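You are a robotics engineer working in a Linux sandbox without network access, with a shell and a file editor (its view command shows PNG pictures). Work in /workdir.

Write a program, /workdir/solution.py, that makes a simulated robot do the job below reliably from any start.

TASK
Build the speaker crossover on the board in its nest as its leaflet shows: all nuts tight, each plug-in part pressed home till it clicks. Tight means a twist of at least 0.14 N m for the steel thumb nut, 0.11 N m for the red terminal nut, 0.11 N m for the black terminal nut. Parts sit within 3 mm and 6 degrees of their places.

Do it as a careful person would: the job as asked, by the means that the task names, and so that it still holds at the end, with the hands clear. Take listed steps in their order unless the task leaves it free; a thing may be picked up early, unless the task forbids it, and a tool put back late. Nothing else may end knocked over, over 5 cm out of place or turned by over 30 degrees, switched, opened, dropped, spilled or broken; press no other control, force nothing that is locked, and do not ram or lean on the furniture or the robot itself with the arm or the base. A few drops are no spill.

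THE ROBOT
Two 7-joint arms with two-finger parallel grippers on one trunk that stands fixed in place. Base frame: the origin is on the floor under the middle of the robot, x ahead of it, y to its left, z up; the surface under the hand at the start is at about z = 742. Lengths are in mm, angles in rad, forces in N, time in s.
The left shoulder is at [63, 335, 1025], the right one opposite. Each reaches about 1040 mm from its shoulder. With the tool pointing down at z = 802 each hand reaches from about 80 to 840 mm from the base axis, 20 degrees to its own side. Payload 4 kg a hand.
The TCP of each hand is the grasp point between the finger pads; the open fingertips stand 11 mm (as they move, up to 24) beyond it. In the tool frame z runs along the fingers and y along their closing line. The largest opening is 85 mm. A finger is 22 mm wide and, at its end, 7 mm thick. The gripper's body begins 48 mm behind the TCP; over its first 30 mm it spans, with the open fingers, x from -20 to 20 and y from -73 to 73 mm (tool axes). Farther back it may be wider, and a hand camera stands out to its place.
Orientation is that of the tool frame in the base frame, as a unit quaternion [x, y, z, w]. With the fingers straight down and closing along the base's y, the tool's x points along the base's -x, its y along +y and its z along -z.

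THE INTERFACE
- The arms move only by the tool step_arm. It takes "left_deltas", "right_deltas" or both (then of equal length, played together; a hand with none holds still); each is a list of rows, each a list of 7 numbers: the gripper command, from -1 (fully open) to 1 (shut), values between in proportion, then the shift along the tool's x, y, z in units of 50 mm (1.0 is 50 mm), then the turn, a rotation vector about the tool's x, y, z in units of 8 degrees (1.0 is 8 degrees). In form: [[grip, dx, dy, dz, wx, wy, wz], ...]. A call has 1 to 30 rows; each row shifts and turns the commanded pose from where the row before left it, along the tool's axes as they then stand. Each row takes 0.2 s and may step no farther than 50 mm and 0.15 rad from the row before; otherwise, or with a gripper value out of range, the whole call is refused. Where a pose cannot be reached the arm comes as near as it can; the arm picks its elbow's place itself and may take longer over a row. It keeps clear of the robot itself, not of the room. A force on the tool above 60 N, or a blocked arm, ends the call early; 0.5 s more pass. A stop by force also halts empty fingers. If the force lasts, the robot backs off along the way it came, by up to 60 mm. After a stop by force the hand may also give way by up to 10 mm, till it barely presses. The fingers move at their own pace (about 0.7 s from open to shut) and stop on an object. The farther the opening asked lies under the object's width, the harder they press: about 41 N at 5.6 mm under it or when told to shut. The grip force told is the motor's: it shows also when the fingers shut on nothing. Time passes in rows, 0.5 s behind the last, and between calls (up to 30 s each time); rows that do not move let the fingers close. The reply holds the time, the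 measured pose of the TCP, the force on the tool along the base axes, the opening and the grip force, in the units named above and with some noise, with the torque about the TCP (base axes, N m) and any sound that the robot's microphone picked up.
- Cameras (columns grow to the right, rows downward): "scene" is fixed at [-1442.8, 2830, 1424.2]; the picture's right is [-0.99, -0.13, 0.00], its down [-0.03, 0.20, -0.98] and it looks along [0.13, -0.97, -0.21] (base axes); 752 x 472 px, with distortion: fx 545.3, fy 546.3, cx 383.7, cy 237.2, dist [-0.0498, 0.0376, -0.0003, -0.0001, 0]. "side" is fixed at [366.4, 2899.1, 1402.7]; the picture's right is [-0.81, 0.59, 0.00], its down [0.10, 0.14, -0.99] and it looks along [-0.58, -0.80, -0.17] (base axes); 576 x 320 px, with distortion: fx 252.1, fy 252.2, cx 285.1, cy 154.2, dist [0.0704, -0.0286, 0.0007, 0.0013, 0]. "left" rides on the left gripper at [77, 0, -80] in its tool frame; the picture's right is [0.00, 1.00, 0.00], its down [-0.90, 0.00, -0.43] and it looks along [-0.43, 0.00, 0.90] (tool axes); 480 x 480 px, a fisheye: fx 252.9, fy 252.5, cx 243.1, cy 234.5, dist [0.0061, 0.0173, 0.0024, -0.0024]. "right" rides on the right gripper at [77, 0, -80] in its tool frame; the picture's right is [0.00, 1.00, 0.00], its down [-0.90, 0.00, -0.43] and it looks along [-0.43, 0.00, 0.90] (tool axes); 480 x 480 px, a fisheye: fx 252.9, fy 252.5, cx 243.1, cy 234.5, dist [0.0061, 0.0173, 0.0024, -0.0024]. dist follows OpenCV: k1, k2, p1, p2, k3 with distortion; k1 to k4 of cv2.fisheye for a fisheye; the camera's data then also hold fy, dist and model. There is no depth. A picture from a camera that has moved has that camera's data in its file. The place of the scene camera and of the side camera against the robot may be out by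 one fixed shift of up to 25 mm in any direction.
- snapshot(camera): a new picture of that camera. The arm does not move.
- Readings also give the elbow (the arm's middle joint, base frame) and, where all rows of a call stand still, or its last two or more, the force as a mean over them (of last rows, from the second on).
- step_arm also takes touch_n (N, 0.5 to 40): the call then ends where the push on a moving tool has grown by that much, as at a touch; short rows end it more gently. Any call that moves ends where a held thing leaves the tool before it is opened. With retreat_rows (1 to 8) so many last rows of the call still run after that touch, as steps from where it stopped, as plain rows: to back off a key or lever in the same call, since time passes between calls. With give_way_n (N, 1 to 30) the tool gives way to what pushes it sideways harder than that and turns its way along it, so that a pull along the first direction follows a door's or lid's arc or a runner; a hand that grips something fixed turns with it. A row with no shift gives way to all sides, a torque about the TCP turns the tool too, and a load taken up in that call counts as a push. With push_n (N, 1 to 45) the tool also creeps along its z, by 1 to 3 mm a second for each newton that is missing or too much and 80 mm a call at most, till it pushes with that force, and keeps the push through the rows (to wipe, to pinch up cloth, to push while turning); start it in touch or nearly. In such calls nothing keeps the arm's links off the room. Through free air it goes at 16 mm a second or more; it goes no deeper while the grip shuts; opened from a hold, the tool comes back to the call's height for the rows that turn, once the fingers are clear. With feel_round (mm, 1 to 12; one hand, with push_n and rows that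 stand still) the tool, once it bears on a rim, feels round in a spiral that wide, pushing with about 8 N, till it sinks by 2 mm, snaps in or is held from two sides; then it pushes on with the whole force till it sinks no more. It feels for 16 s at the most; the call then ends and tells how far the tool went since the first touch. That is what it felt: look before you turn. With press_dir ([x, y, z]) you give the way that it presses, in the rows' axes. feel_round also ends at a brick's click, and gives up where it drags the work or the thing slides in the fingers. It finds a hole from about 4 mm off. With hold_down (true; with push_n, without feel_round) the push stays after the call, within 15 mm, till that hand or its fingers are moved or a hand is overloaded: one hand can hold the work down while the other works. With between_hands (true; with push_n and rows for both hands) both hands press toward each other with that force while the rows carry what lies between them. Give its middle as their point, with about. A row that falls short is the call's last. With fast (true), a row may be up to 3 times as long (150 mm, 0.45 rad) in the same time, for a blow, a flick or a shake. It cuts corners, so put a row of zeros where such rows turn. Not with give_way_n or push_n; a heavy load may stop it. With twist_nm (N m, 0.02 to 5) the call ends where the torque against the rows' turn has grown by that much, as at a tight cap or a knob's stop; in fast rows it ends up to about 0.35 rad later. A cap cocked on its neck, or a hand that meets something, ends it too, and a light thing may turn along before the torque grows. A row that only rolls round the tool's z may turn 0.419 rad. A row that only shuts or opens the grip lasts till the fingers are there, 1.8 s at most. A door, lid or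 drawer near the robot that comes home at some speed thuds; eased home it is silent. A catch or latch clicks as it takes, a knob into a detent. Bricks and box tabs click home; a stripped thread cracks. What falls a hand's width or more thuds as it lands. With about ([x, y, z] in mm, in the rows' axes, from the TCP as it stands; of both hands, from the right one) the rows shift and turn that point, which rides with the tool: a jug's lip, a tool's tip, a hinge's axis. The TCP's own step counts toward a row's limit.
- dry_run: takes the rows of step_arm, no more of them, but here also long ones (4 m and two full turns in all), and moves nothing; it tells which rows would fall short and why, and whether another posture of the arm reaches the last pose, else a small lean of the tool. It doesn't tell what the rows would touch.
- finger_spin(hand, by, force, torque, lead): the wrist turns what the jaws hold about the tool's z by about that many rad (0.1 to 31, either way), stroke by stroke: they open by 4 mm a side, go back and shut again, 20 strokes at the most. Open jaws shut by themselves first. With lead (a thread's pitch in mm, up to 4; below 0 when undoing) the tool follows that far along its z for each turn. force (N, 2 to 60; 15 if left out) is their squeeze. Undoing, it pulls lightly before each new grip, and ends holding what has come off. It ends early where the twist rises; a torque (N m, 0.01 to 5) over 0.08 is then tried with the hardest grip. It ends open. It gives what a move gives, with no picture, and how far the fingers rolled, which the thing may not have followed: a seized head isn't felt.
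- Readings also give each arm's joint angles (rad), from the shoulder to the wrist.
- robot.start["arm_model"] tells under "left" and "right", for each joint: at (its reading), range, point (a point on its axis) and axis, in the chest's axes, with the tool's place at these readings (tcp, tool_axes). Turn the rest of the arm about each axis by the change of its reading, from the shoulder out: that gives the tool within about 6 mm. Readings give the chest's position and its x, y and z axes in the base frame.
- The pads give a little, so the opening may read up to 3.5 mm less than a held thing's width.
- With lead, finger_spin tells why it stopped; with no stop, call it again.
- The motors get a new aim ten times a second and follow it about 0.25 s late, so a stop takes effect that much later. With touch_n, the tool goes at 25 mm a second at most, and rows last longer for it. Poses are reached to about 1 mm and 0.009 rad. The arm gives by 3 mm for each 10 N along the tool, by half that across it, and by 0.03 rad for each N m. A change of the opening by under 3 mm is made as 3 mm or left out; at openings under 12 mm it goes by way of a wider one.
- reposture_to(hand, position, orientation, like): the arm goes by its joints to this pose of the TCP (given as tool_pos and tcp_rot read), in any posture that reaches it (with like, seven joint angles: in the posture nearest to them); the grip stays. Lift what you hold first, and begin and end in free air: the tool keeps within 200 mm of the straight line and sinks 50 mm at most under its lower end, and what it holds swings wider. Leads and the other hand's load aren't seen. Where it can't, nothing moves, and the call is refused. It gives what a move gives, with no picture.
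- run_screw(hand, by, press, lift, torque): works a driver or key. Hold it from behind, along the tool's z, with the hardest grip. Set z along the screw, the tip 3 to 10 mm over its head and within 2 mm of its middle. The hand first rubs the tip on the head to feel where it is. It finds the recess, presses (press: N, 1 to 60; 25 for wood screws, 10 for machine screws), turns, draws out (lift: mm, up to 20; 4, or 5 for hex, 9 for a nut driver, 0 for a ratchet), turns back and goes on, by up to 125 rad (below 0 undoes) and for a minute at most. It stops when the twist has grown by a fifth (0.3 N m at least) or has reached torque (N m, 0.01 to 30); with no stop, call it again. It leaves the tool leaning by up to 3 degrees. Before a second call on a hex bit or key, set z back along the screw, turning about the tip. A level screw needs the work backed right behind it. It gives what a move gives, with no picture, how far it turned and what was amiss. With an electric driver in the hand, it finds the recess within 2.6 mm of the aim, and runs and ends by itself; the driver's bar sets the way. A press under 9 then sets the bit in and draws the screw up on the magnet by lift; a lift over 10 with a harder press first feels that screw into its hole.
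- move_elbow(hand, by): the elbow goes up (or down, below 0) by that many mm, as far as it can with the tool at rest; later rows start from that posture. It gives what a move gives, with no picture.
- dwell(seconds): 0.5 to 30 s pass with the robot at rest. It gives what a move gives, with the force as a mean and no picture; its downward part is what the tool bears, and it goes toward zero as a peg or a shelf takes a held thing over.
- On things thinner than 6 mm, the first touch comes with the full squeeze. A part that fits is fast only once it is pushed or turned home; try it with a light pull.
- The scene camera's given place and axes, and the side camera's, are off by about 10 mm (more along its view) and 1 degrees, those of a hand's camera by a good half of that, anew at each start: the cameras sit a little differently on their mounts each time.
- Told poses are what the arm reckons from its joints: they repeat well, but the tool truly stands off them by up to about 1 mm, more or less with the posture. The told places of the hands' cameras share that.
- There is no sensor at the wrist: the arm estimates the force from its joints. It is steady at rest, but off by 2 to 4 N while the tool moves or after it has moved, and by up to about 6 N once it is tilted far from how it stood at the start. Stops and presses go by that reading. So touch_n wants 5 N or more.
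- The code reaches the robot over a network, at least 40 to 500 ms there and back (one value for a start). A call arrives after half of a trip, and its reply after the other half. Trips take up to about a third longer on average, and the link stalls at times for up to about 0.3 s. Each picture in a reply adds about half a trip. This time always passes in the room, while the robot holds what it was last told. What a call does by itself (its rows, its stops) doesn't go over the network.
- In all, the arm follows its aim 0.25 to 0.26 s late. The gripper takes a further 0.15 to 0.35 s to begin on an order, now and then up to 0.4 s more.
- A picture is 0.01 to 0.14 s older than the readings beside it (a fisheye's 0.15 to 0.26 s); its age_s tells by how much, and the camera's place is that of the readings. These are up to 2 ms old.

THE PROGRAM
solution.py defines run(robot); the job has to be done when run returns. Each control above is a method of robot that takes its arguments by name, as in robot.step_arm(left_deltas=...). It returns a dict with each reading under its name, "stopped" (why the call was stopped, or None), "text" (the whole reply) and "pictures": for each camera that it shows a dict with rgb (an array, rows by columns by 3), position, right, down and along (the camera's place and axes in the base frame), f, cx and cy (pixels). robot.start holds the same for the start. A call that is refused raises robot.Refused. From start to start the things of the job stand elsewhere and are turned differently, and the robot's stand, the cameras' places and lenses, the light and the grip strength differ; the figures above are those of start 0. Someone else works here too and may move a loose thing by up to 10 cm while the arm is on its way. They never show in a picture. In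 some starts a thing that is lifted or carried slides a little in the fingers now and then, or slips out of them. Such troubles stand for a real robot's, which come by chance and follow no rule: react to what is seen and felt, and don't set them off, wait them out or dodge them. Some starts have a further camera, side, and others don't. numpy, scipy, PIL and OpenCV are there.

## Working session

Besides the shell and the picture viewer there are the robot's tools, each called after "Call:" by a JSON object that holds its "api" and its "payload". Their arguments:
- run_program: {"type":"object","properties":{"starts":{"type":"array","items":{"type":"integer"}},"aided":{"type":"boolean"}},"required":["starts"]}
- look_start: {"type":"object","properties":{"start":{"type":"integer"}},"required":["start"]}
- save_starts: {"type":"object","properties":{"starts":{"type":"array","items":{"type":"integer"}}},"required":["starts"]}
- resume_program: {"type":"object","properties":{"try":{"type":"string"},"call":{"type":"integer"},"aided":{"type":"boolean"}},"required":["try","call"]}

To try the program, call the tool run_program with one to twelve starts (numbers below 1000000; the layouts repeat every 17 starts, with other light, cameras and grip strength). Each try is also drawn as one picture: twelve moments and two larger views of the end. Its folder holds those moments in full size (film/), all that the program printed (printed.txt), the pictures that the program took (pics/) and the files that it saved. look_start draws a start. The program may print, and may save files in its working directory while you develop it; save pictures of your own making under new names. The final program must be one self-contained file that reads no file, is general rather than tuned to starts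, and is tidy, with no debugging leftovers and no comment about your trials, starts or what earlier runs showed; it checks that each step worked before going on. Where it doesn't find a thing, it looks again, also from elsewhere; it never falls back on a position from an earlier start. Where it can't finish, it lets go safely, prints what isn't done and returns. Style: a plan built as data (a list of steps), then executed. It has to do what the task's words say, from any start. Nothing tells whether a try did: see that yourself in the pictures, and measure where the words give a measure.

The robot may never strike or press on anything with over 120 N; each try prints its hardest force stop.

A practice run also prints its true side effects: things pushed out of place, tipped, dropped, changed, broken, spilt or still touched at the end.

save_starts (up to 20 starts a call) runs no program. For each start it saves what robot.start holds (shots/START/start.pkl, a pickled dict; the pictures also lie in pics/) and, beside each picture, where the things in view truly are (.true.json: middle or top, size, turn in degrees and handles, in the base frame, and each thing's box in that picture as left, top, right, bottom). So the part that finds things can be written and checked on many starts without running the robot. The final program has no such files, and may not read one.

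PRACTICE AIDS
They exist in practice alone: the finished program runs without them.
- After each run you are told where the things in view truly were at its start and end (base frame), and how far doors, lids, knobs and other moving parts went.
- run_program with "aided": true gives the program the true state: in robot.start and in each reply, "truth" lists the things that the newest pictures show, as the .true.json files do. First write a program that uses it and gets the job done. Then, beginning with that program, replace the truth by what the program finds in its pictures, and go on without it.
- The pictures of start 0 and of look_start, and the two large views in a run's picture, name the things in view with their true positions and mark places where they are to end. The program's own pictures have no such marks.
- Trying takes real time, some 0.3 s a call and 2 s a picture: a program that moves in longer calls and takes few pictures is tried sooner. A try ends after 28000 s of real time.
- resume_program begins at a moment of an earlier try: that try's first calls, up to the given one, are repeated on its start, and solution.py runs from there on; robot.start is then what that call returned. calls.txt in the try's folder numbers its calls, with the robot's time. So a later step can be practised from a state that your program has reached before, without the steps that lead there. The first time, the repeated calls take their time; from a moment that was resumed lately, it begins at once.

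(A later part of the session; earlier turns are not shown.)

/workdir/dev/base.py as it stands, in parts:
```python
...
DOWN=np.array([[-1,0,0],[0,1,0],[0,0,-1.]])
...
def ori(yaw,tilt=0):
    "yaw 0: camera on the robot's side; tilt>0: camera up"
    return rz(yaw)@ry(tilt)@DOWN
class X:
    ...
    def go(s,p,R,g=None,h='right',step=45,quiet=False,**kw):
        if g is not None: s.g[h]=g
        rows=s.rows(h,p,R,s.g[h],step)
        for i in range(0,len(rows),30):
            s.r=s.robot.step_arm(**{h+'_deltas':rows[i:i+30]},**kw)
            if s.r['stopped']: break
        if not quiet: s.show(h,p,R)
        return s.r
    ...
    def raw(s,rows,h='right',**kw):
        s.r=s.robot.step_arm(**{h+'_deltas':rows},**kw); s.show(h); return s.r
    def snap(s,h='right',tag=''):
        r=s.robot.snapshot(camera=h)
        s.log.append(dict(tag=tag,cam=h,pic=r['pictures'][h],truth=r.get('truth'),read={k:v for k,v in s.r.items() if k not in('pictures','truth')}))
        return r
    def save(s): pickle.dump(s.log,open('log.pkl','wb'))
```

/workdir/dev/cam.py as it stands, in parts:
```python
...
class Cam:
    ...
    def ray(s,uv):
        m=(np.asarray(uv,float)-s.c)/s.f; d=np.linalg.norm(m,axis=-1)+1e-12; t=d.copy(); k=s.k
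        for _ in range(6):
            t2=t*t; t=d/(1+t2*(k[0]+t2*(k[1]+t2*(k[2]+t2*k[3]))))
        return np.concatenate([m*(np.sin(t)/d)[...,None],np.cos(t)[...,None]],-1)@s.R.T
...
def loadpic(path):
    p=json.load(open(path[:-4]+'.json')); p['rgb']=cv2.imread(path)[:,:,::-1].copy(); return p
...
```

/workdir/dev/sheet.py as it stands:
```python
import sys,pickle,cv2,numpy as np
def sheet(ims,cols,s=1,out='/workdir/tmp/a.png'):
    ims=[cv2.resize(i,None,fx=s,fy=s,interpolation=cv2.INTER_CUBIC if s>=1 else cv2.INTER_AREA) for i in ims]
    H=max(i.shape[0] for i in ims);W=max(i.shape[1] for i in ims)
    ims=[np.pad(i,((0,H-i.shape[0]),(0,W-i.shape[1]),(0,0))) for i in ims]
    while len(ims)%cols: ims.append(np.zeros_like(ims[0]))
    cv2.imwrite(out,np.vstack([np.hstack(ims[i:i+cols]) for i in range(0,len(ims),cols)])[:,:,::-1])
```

View /workdir/tmp/a.png

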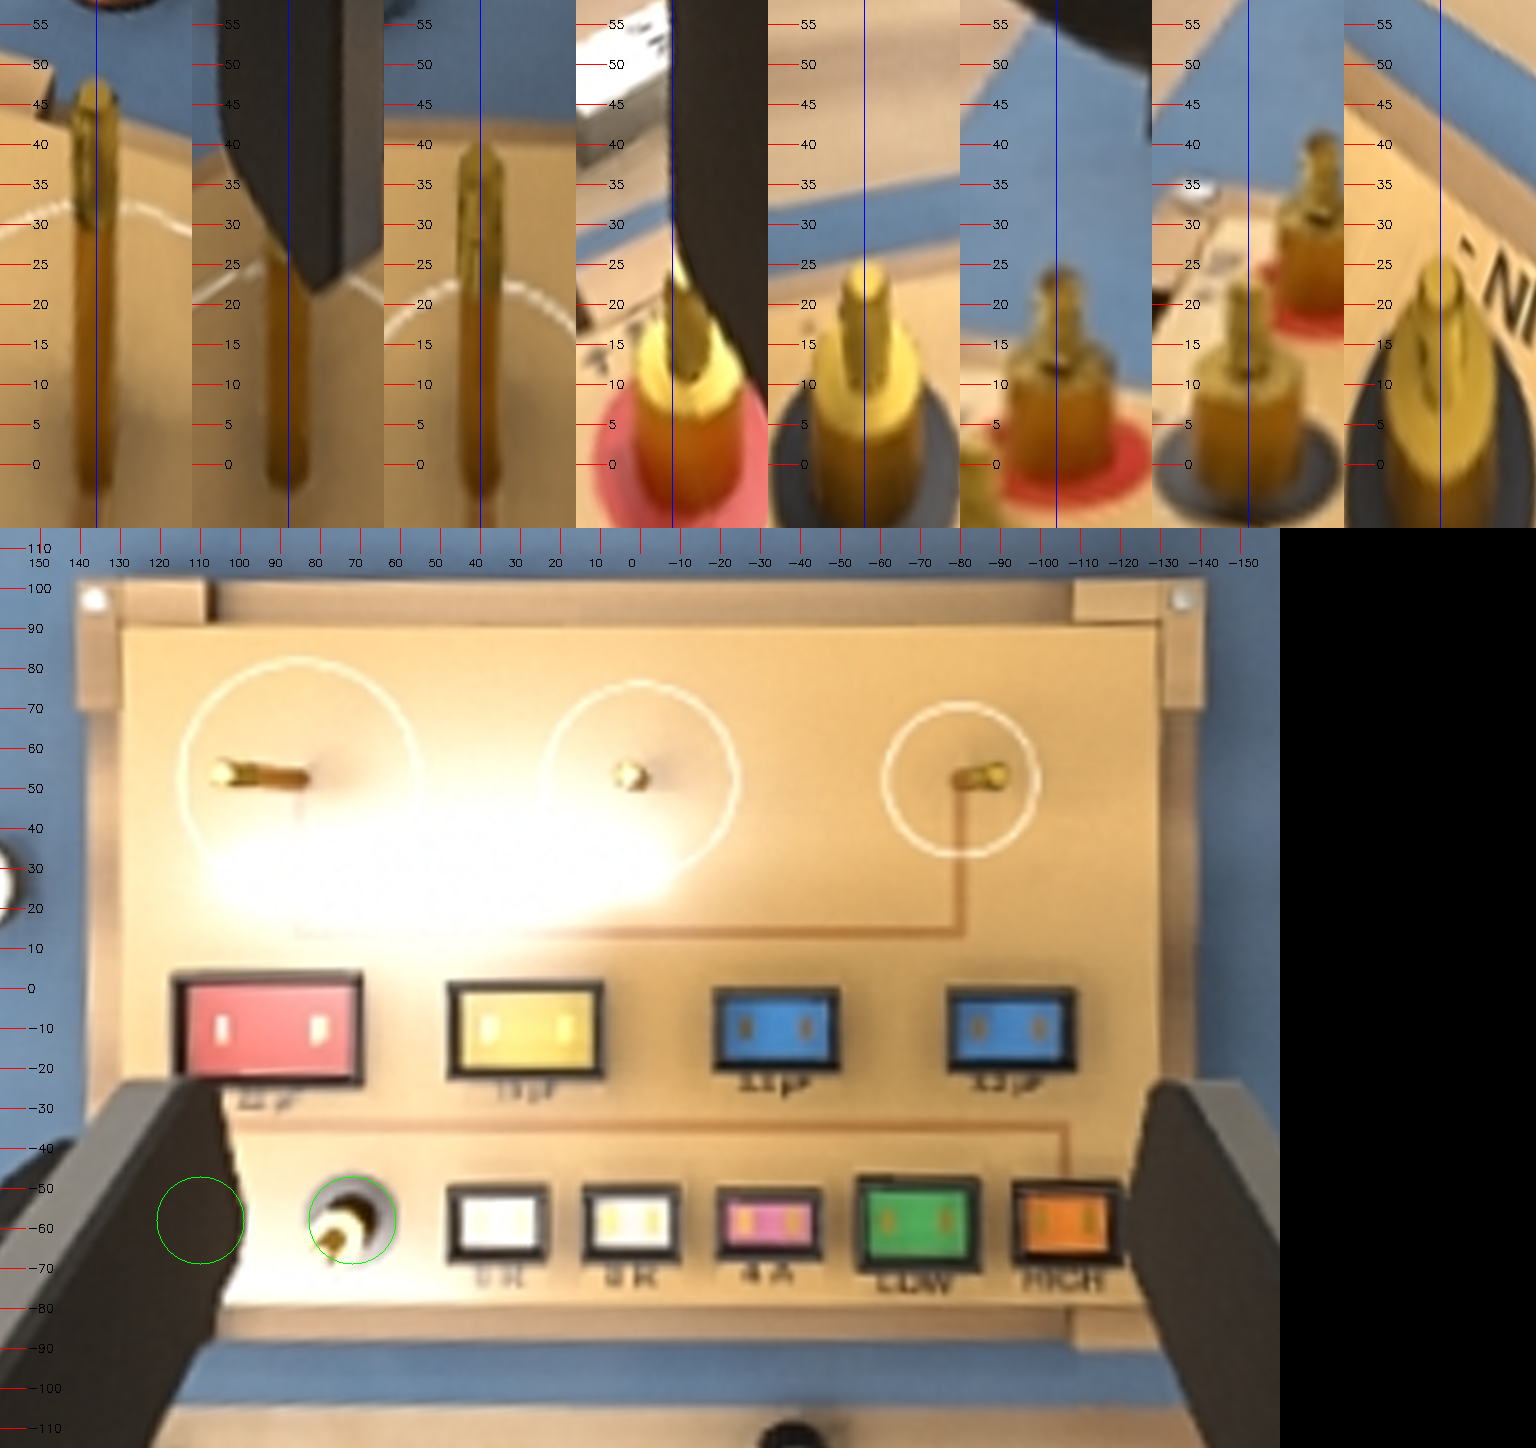

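View /workdir/tmp/b.png

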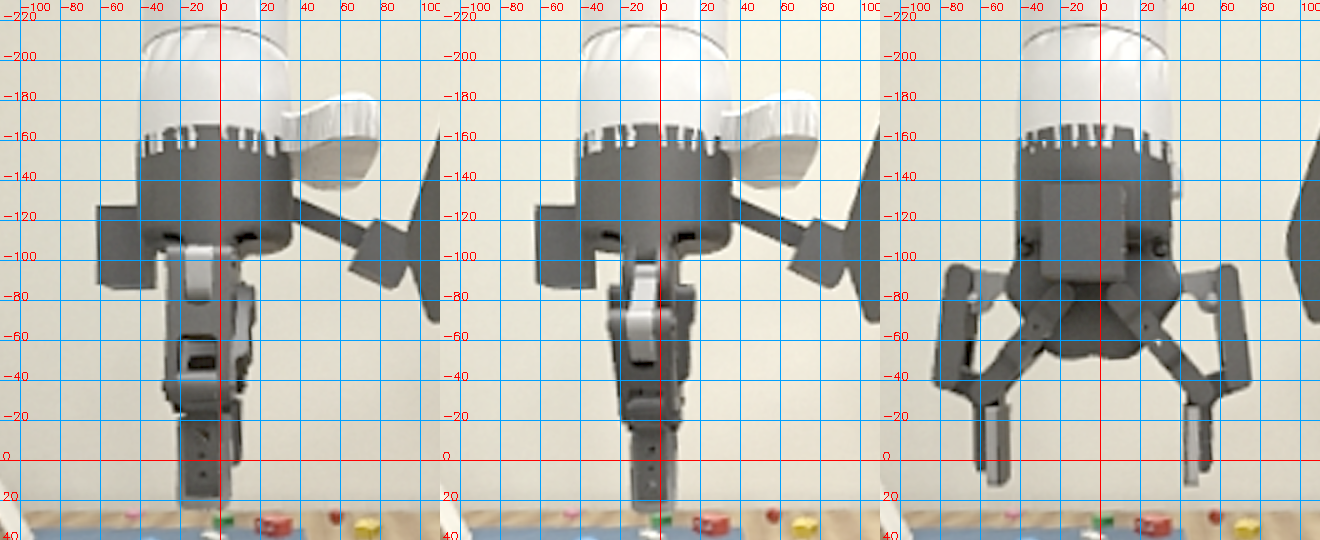

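```bash
cd /workdir
python3 -c "
import sys;sys.path.insert(0,'dev')
from sheet import *; from cam import *
from scipy.spatial.transform import Rotation as Rot
np.set_printoptions(precision=3,suppress=True)
T=[];W=[]
for i in range(17):
    s=pickle.load(open(f'shots/{i}/start.pkl','rb')); c=Cam(s['pictures']['right']); R=Rot.from_quat(s['right_tcp_rot']).as_matrix()
    T.append(R.T@(c.p-s['right_tool_pos'])); W.append(Rot.from_matrix(R.T@c.R).as_rotvec())
print(np.mean(T,0),np.std(T,0),np.mean(W,0),np.std(W,0)); print(Rot.from_rotvec(np.mean(W,0)).as_matrix())
T=[]
for l in pickle.load(open('runs/004_start0/log.pkl','rb')):
    if l['tag']=='board':
        s=l['read']; c=Cam(l['pic']); R=Rot.from_quat(s['right_tcp_rot']).as_matrix(); T.append(R.T@(c.p-s['right_tool_pos']))
print(np.mean(T,0),np.std(T,0))
# leaflet corners
he=np.array([3.14,-.06,4.69]);dR=Rot.from_rotvec([.0036,-.0015,-.0034]).as_matrix()
def C(n): return Cam(loadpic(f'runs/003_start0/pics/{n}_right.png'),he,dR)
def tri(obs):
    A=np.zeros((3,3));b=np.zeros(3)
    for n,(u,v) in obs:
        c=C(n);d=c.ray(np.array([479.25-u/2,479.25-v/2]));M=np.eye(3)-np.outer(d,d);A+=M;b+=M@c.p
    return np.linalg.solve(A,b)
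print('foot left',tri([('003',(218,620)),('011',(287,737)),('013',(250,510))]))
print('foot right',tri([('003',(810,585)),('006',(796,672)),('008',(836,478))]))
print('F of FROM',tri([('003',(545,468)),('006',(392,521)),('011',(745,521))]))
print('3',tri([('003',(535,221)),('006',(393,151))]))
print('R end',tri([('003',(670,218)),('006',(612,132))]))
"
cat > solution.py <<'EOF'
import sys; sys.path.insert(0,'/workdir/dev')
from base import *
def run(robot):
    x=X(robot)
    r=robot.dry_run(right_deltas=[[-1,-1,0,1,0,0,0],[-1,0,0,0,0,0,-11]]); print({k:v for k,v in r.items() if k not in('truth',)})
    r=robot.dry_run(right_deltas=[[-1,-4,0,1,0,0,0],[-1,-6,0,0,0,0,0]]); print({k:v for k,v in r.items() if k not in('truth',)})
    r=robot.dry_run(right_deltas=[[-1,0,0,1,0,0,11]]); print({k:v for k,v in r.items() if k not in('truth',)})
    x.go([400,150,1050],DOWN,h='left',quiet=True)
    x.go([420,-330,900],ori(180),quiet=True)
    for g in (-1,-.5,0,.25,.5,.6,.7,.8,1):
        x.raw([[g,0,0,0,0,0,0]]); x.snap(tag='g%g'%g)
    for g in (1,.5,0,-1):
        x.go([360,-330,780],ori(180),g=g,quiet=True); x.raw([[g,0,0,0,0,0,0]]*2); x.raw([[g,0,0,.02,0,0,0]]*30,touch_n=6) 
        if not x.r['stopped']: x.raw([[g,0,0,.02,0,0,0]]*30,touch_n=6)
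        x.raw([[g,0,0,0,0,0,0]]*3)
        x.raw([[g,0,0,-.2,0,0,0]])
    x.save()
EOF
```

```text
[ 76.998  -0.075 -80.054] [0.483 0.424 0.153] [-0.349 -0.349  1.542] [0.001 0.001 0.001]
[[ 0.    -0.903 -0.43 ]
 [ 1.     0.     0.   ]
 [-0.    -0.43   0.903]]
[ 76.918   0.022 -80.01 ] [0.337 0.316 0.22 ]
foot left [ 759.579 -313.573  748.973]
foot right [ 785.892 -731.412  749.455]
F of FROM [ 821.034 -523.13   827.72 ]
3 [ 901.585 -520.43   974.393]
R end [ 917.532 -623.061  986.829]
```

Call:
{"api": "run_program", "payload": {"starts": [0]}}

```text
start 0: the program ran to its end; ended at 77 s after 44 calls; force stops 0; side effects: none; picture: runs/005_start0/film.png
truly, at the start (base frame, mm): large copper coil middle [528.0, -178.0, 755.0], turned -149.0 degrees; white clamp disc middle [746.0, -265.0, 746.0], turned 53.0 degrees; medium copper coil middle [373.0, -458.0, 751.0], turned -56.0 degrees; white clamp disc middle [589.0, -258.0, 746.0], turned -65.0 degrees; small copper coil middle [718.0, -324.0, 751.0], turned -131.0 degrees; white clamp disc middle [648.0, -134.0, 746.0], turned 146.0 degrees; red terminal nut middle [405.0, -826.0, 749.0], turned -164.0 degrees; black terminal nut middle [438.0, -474.0, 749.0], turned 111.0 degrees; steel thumb nut middle [707.0, -484.0, 749.0], turned -105.0 degrees; steel thumb nut middle [338.0, -203.0, 747.0], turned 85.0 degrees; steel thumb nut middle [644.0, -211.0, 749.0], turned -107.0 degrees; red capacitor middle [492.0, -769.0, 753.0], turned 136.0 degrees; yellow capacitor middle [370.0, -763.0, 749.0], turned -121.0 degrees; blue capacitor middle [713.0, -568.0, 749.0], turned 95.0 degrees; blue capacitor middle [641.0, -690.0, 749.0], turned -133.0 degrees; white resistor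 middle [425.0, -293.0, 746.0], turned -168.0 degrees
truly, at the end (base frame, mm): large copper coil middle [528.0, -178.0, 755.0], turned -149.0 degrees; white clamp disc middle [746.0, -265.0, 746.0], turned 53.0 degrees; medium copper coil middle [373.0, -458.0, 751.0], turned -56.0 degrees; white clamp disc middle [589.0, -258.0, 746.0], turned -65.0 degrees; small copper coil middle [718.0, -324.0, 751.0], turned -131.0 degrees; white clamp disc middle [648.0, -134.0, 746.0], turned 146.0 degrees; black terminal nut middle [438.0, -474.0, 749.0], turned 111.0 degrees; steel thumb nut middle [707.0, -484.0, 749.0], turned -105.0 degrees; steel thumb nut middle [338.0, -203.0, 747.0], turned 85.0 degrees; steel thumb nut middle [644.0, -211.0, 749.0], turned -107.0 degrees; red capacitor middle [492.0, -769.0, 753.0], turned 136.0 degrees; blue capacitor middle [713.0, -568.0, 749.0], turned 95.0 degrees; blue capacitor middle [641.0, -690.0, 749.0], turned -133.0 degrees; white resistor middle [425.0, -293.0, 746.0], turned -168.0 degrees; white resistor middle [565.0, -726.0, 748.0], turned -144.0 degrees; pink fuse middle [691.0, -856.0, 745.0], turned -20.0 degrees
sked; the commanded pose now lies on the row's line, as far along as the tool got {"right joints allow a turn about the tool's z of": [4.363, -4.363], 'stopped in row 19 (right hand)': "the force on the tool changed by as much as was asked; the commanded pose now lies on the row's line, as far along as the tool got"}
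t50.1 right [ 360.1 -330.2  764.2]  F[-0.6, 0.9, -2.2] w20.7 g0.0 None {"right joints allow a turn about the tool's z of": [4.363, -4.363]}
t51.4 right [ 360.1 -330.2  774.2]  F[0.5, 2.0, -2.7] w20.7 g0.3 None {"right joints allow a turn about the tool's z of": [4.363, -4.363]}
t54.4 right [ 359.5 -330.8  779.9]  F[-1.6, 0.5, -4.3] w42.8 g0.1 None {"right joints allow a turn about the tool's z of": [4.363, -4.363]}
t59.1 right [ 360.4 -329.9  762.6]  F[-0.9, 0.7, 0.8] w42.8 g0.0 stopped in row 19 (right hand): the force on the tool changed by as much as was asked; the commanded pose now lies on the row's line, as far along as the tool got {"right joints allow a turn about the tool's z of": [4.363, -4.363], 'stopped in row 19 (right hand)': "the force on the tool changed by as much as was asked; the commanded pose now lies on the row's line, as far along as the tool got"}
t60.7 right [ 360.4 -329.9  762.6]  F[-0.9, 0.8, 0.7] w42.8 g0.0 None {"right joints allow a turn about the tool's z of": [4.363, -4.363]}
t61.9 right [ 360.1 -330.   772.2]  F[-0.9, -0.1, -1.5] w42.8 g0.0 None {"right joints allow a turn about the tool's z of": [4.363, -4.363]}
t65.0 right [ 359.6 -329.9  779.9]  F[2.8, 2.7, -2.2] w85.1 g0.1 None {"right joints allow a turn about the tool's z of": [4.363, -4.363]}
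t72.0 right [ 360.1 -330.2  751. ]  F[0.3, 1.7, -0.3] w85.1 g0.2 None {"right joints allow a turn about the tool's z of": [4.363, -4.363]}
t73.7 right [ 360.1 -330.2  751. ]  F[0.0, 2.4, 0.7] w85.1 g0.0 stopped in row 4 (right hand): the force on the tool changed by as much as was asked; the commanded pose now lies on the row's line, as far along as the tool got {"right joints allow a turn about the tool's z of": [4.363, -4.363], 'stopped in row 4 (right hand)': "the force on the tool changed by as much as was asked; the commanded pose now lies on the row's line, as far along as the tool got"}
t75.3 right [ 360.  -330.2  751.1]  F[0.1, 2.5, 0.4] w85.1 g0.5 None {"right joints allow a turn about the tool's z of": [4.363, -4.363]}
t76.4 right [ 359.5 -330.4  761.1]  F[1.9, 0.9, -2.5] w85.1 g0.1 None {"right joints allow a turn about the tool's z of": [4.363, -4.363]}
```

```bash
cd /workdir; head -3 runs/005_start0/printed.txt | cut -c1-900; tail -n +4 runs/005_start0/printed.txt | cut -c1-90 | sed 's/None.*//' | head -20;  python3 -c "
import sys;sys.path.insert(0,'dev')
from sheet import *
L=pickle.load(open('runs/005_start0/log.pkl','rb'))
sheet([(255*(l['pic']['rgb'][200:]/255)**.6).astype(np.uint8) for l in L],3,1)"
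```

```text
{'stopped': None, 'text': 'every row is in reach', 'every row is in reach': '', 'pictures': {}}
{'stopped': None, 'text': 'right hand would fall short: row 2 (row 2: joint 4 at its end (1 is at the shoulder); short by 270.0 mm and 0.0 rad; no clear posture reaches the last pose from here)', 'right hand would fall short': 'row 2 (row 2: joint 4 at its end (1 is at the shoulder); short by 270.0 mm and 0.0 rad; no clear posture reaches the last pose from here)', 'pictures': {}}
{'stopped': None, 'text': 'every row is in reach', 'every row is in reach': '', 'pictures': {}}
t10.2 right [ 420.3 -330.2  900.2]  F[0.0, 1.8, -1.6] w85.1 g0.0 
t12.6 right [ 420.3 -330.2  900.2]  F[-0.1, 1.8, -1.6] w64.4 g0.0 
t15.0 right [ 420.3 -330.2  900.2]  F[0.0, 1.8, -1.6] w42.0 g0.0 
t17.3 right [ 420.3 -330.2  900.2]  F[0.0, 1.8, -1.6] w31.9 g0.0 
t20.1 right [ 420.3 -330.2  900.2]  F[0.0, 1.8, -1.6] w21.3 g0.0 
t22.2 right [ 420.3 -330.2  900.2]  F[0.0, 1.8, -1.6] w17.3 g0.1 
t24.4 right [ 420.3 -330.2  900.2]  F[0.0, 1.8, -1.6] w13.1 g0.2 
t26.7 right [ 420.3 -330.2  900.2]  F[0.1, 1.7, -1.6] w8.4 g0.1 
t29.2 right [ 420.3 -330.2  900.2]  F[0.1, 1.8, -1.6] w0.0 g29.2 
t33.0 right [ 359.6 -329.   780.1]  F[0.1, 1.9, -1.9] w0.0 g29.2 
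t37.9 right [ 359.9 -328.9  764. ]  F[1.2, 1.1, -2.2] w0.0 g29.4 stopped in row 20 (right 
t39.5 right [ 359.9 -329.   764. ]  F[1.4, 0.9, -2.5] w0.0 g29.5 
t40.7 right [ 359.5 -329.   773.8]  F[0.8, -0.7, -1.9] w0.0 g29.6 
t43.8 right [ 360.1 -330.5  780.6]  F[1.5, 0.1, -2.5] w20.7 g0.0 
t48.6 right [ 360.1 -330.2  764.2]  F[-0.6, 0.9, -2.0] w20.7 g0.0 stopped in row 19 (right
t50.1 right [ 360.1 -330.2  764.2]  F[-0.6, 0.9, -2.2] w20.7 g0.0 
t51.4 right [ 360.1 -330.2  774.2]  F[0.5, 2.0, -2.7] w20.7 g0.3 
t54.4 right [ 359.5 -330.8  779.9]  F[-1.6, 0.5, -4.3] w42.8 g0.1 
t59.1 right [ 360.4 -329.9  762.6]  F[-0.9, 0.7, 0.8] w42.8 g0.0 stopped in row 19 (right 
t60.7 right [ 360.4 -329.9  762.6]  F[-0.9, 0.8, 0.7] w42.8 g0.0 
```

View /workdir/tmp/a.png

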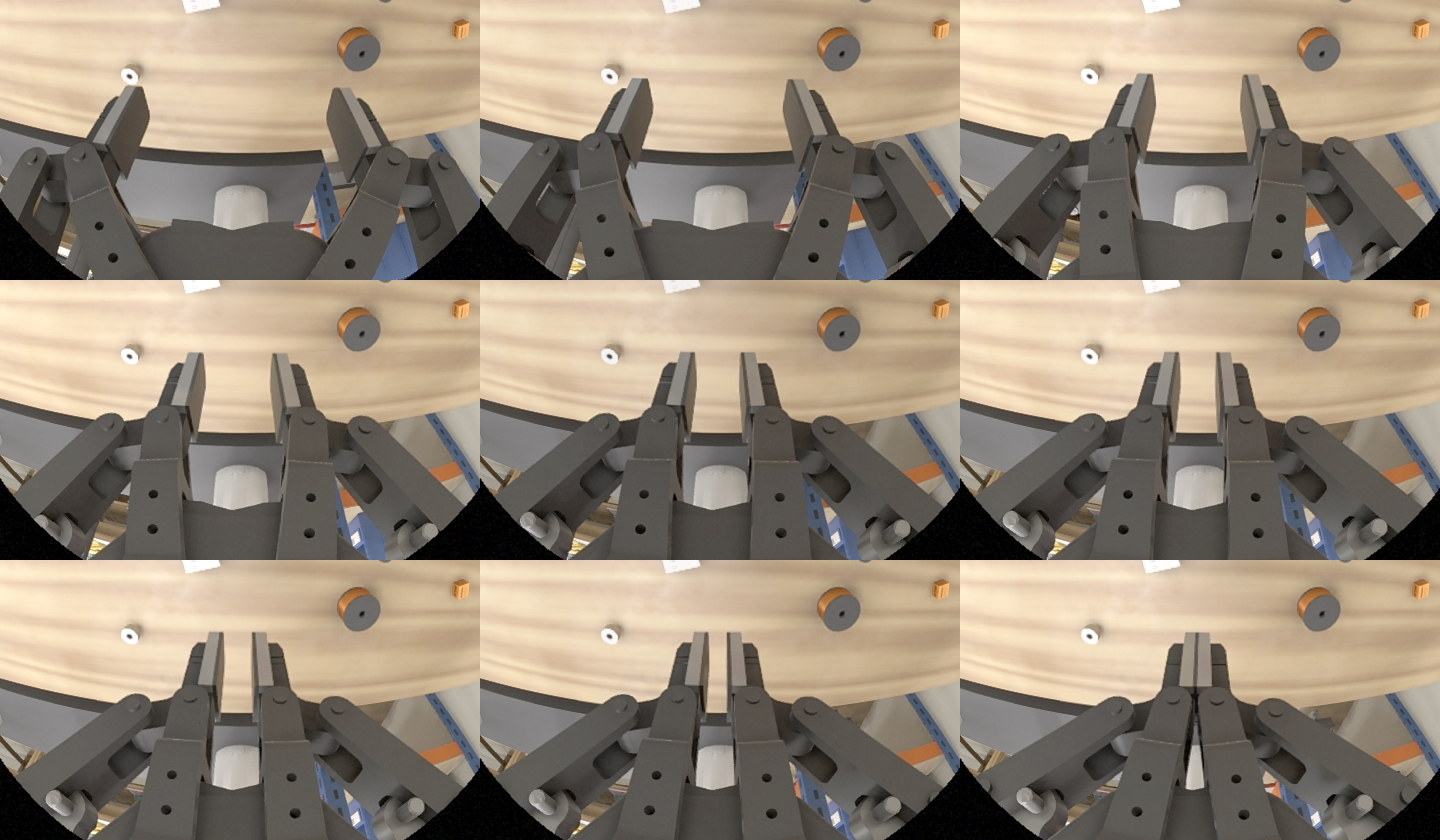

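```bash
cd /workdir; cat > tmp/v.py <<'EOF'
import sys;sys.path.insert(0,'/workdir/dev')
import ba
from ba import *
G=pickle.load(open('/workdir/tmp/G.pkl','rb'))
M=np.array([[0,-.9028,-.43],[1,0,0],[0,-.43,.9028]])
for i,l in enumerate(L):
    s=l['read']; c=Cam(l['pic']); R=Rot.from_quat(s['right_tcp_rot']).as_matrix(); R2=c.R@M.T
    print(np.round(c.p-R2@[77,0,-80]-s['right_tool_pos'],2), np.round(1000*Rot.from_matrix(R2@R.T).as_rotvec(),1), G['V'][i,:3],G['V'][i,3:]*10)
for l in pickle.load(open('runs/005_start0/log.pkl','rb')):
    s=l['read']; c=Cam(l['pic']); R2=c.R@M.T; print(s['right_tool_pos'],s['right_tcp_rot'],c.p,l['pic']['along'].tolist())
EOF
python3 tmp/v.py
```

```text
[-0.12 -0.25  0.32] [-0.2 -0.5 -2.1] [-0.3  -0.11  0.01] [-0.28 -0.07 -0.54]
[-0.1   0.03 -0.29] [ 1.1 -1.2 -1.1] [-0.28 -0.06 -0.15] [-0.1  -0.53 -0.25]
[-0.33 -0.21  0.04] [ 0.4 -0.1 -1.3] [-0.04  0.18 -0.1 ] [-0.47 -0.34 -0.85]
[-0.72 -0.06  0.03] [ 1.2 -0.2 -1.6] [ 0.48  0.02 -0.28] [-0.18  1.96  0.45]
[-0.34 -0.21 -0.  ] [-0.1  0.3 -2.3] [-0.17 -0.07  0.06] [ 0.29 -0.25  0.3 ]
[-0.51 -0.42  0.24] [ 0.6  0.  -1.9] [ 0.32  0.11 -0.43] [-0.46  0.5   0.73]
[-0.57 -0.08 -0.14] [ 0.4  2.1 -1.6] [ 0.03 -0.17  0.23] [-0.14 -0.19 -0.31]
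[-0.28 -0.37 -0.09] [ 1.6 -1.  -1.1] [0.1  0.03 0.41] [-0.61 -0.11  0.09]
[-0.26 -0.1   0.09] [ 0.7 -1.4 -1.4] [-0.01  0.22 -0.28] [-0.68 -0.09  0.57]
[-0.15 -0.4   0.08] [ 0.4 -0.8 -1.7] [-0.04  0.14  0.36] [-0.23  0.28 -0.17]
[-0.19 -0.21 -0.36] [ 0.4 -1.3 -0.9] [-0.1  -0.01  0.2 ] [-0.47  0.26 -0.26]
[-0.3 -0.4  0.2] [ 0.   0.  -1.6] [ 0.17 -0.08 -0.05] [ 0.27 -0.    0.22]
[-0.2  -0.14 -0.1 ] [ 0.8 -0.  -0.6] [-0.07 -0.17  0.17] [-0.44 -0.   -0.3 ]
[ 0.   -0.54  0.27] [ 0.5 -0.1 -1.7] [ 0.05 -0.08 -0.13] [-0.36 -0.93  0.4 ]
[420.3, -330.2, 900.2] [1.0, 0.001, 0.002, 0.001] [ 496.7 -330.2  980.2] [-0.4276, 0.0002, -0.9039]
[420.3, -330.2, 900.2] [1.0, 0.001, 0.002, 0.001] [ 496.7 -330.2  980.2] [-0.4276, 0.0002, -0.9039]
[420.3, -330.2, 900.2] [1.0, 0.001, 0.002, 0.001] [ 496.7 -330.2  980.2] [-0.4276, 0.0002, -0.9039]
[420.3, -330.2, 900.2] [1.0, 0.001, 0.002, 0.001] [ 496.7 -330.2  980.2] [-0.4275, 0.0002, -0.904]
[420.3, -330.2, 900.2] [1.0, 0.001, 0.002, 0.001] [ 496.7 -330.2  980.2] [-0.4276, 0.0002, -0.9039]
[420.3, -330.2, 900.2] [1.0, 0.001, 0.002, 0.001] [ 496.7 -330.2  980.2] [-0.4275, 0.0002, -0.904]
[420.3, -330.2, 900.2] [1.0, 0.001, 0.002, 0.001] [ 496.7 -330.2  980.2] [-0.4276, 0.0002, -0.904]
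[420.3, -330.2, 900.2] [1.0, 0.001, 0.002, 0.001] [ 496.7 -330.2  980.2] [-0.4276, 0.0002, -0.9039]
[420.3, -330.2, 900.2] [1.0, 0.001, 0.002, 0.001] [ 496.7 -330.2  980.2] [-0.4276, 0.0002, -0.9039]
```

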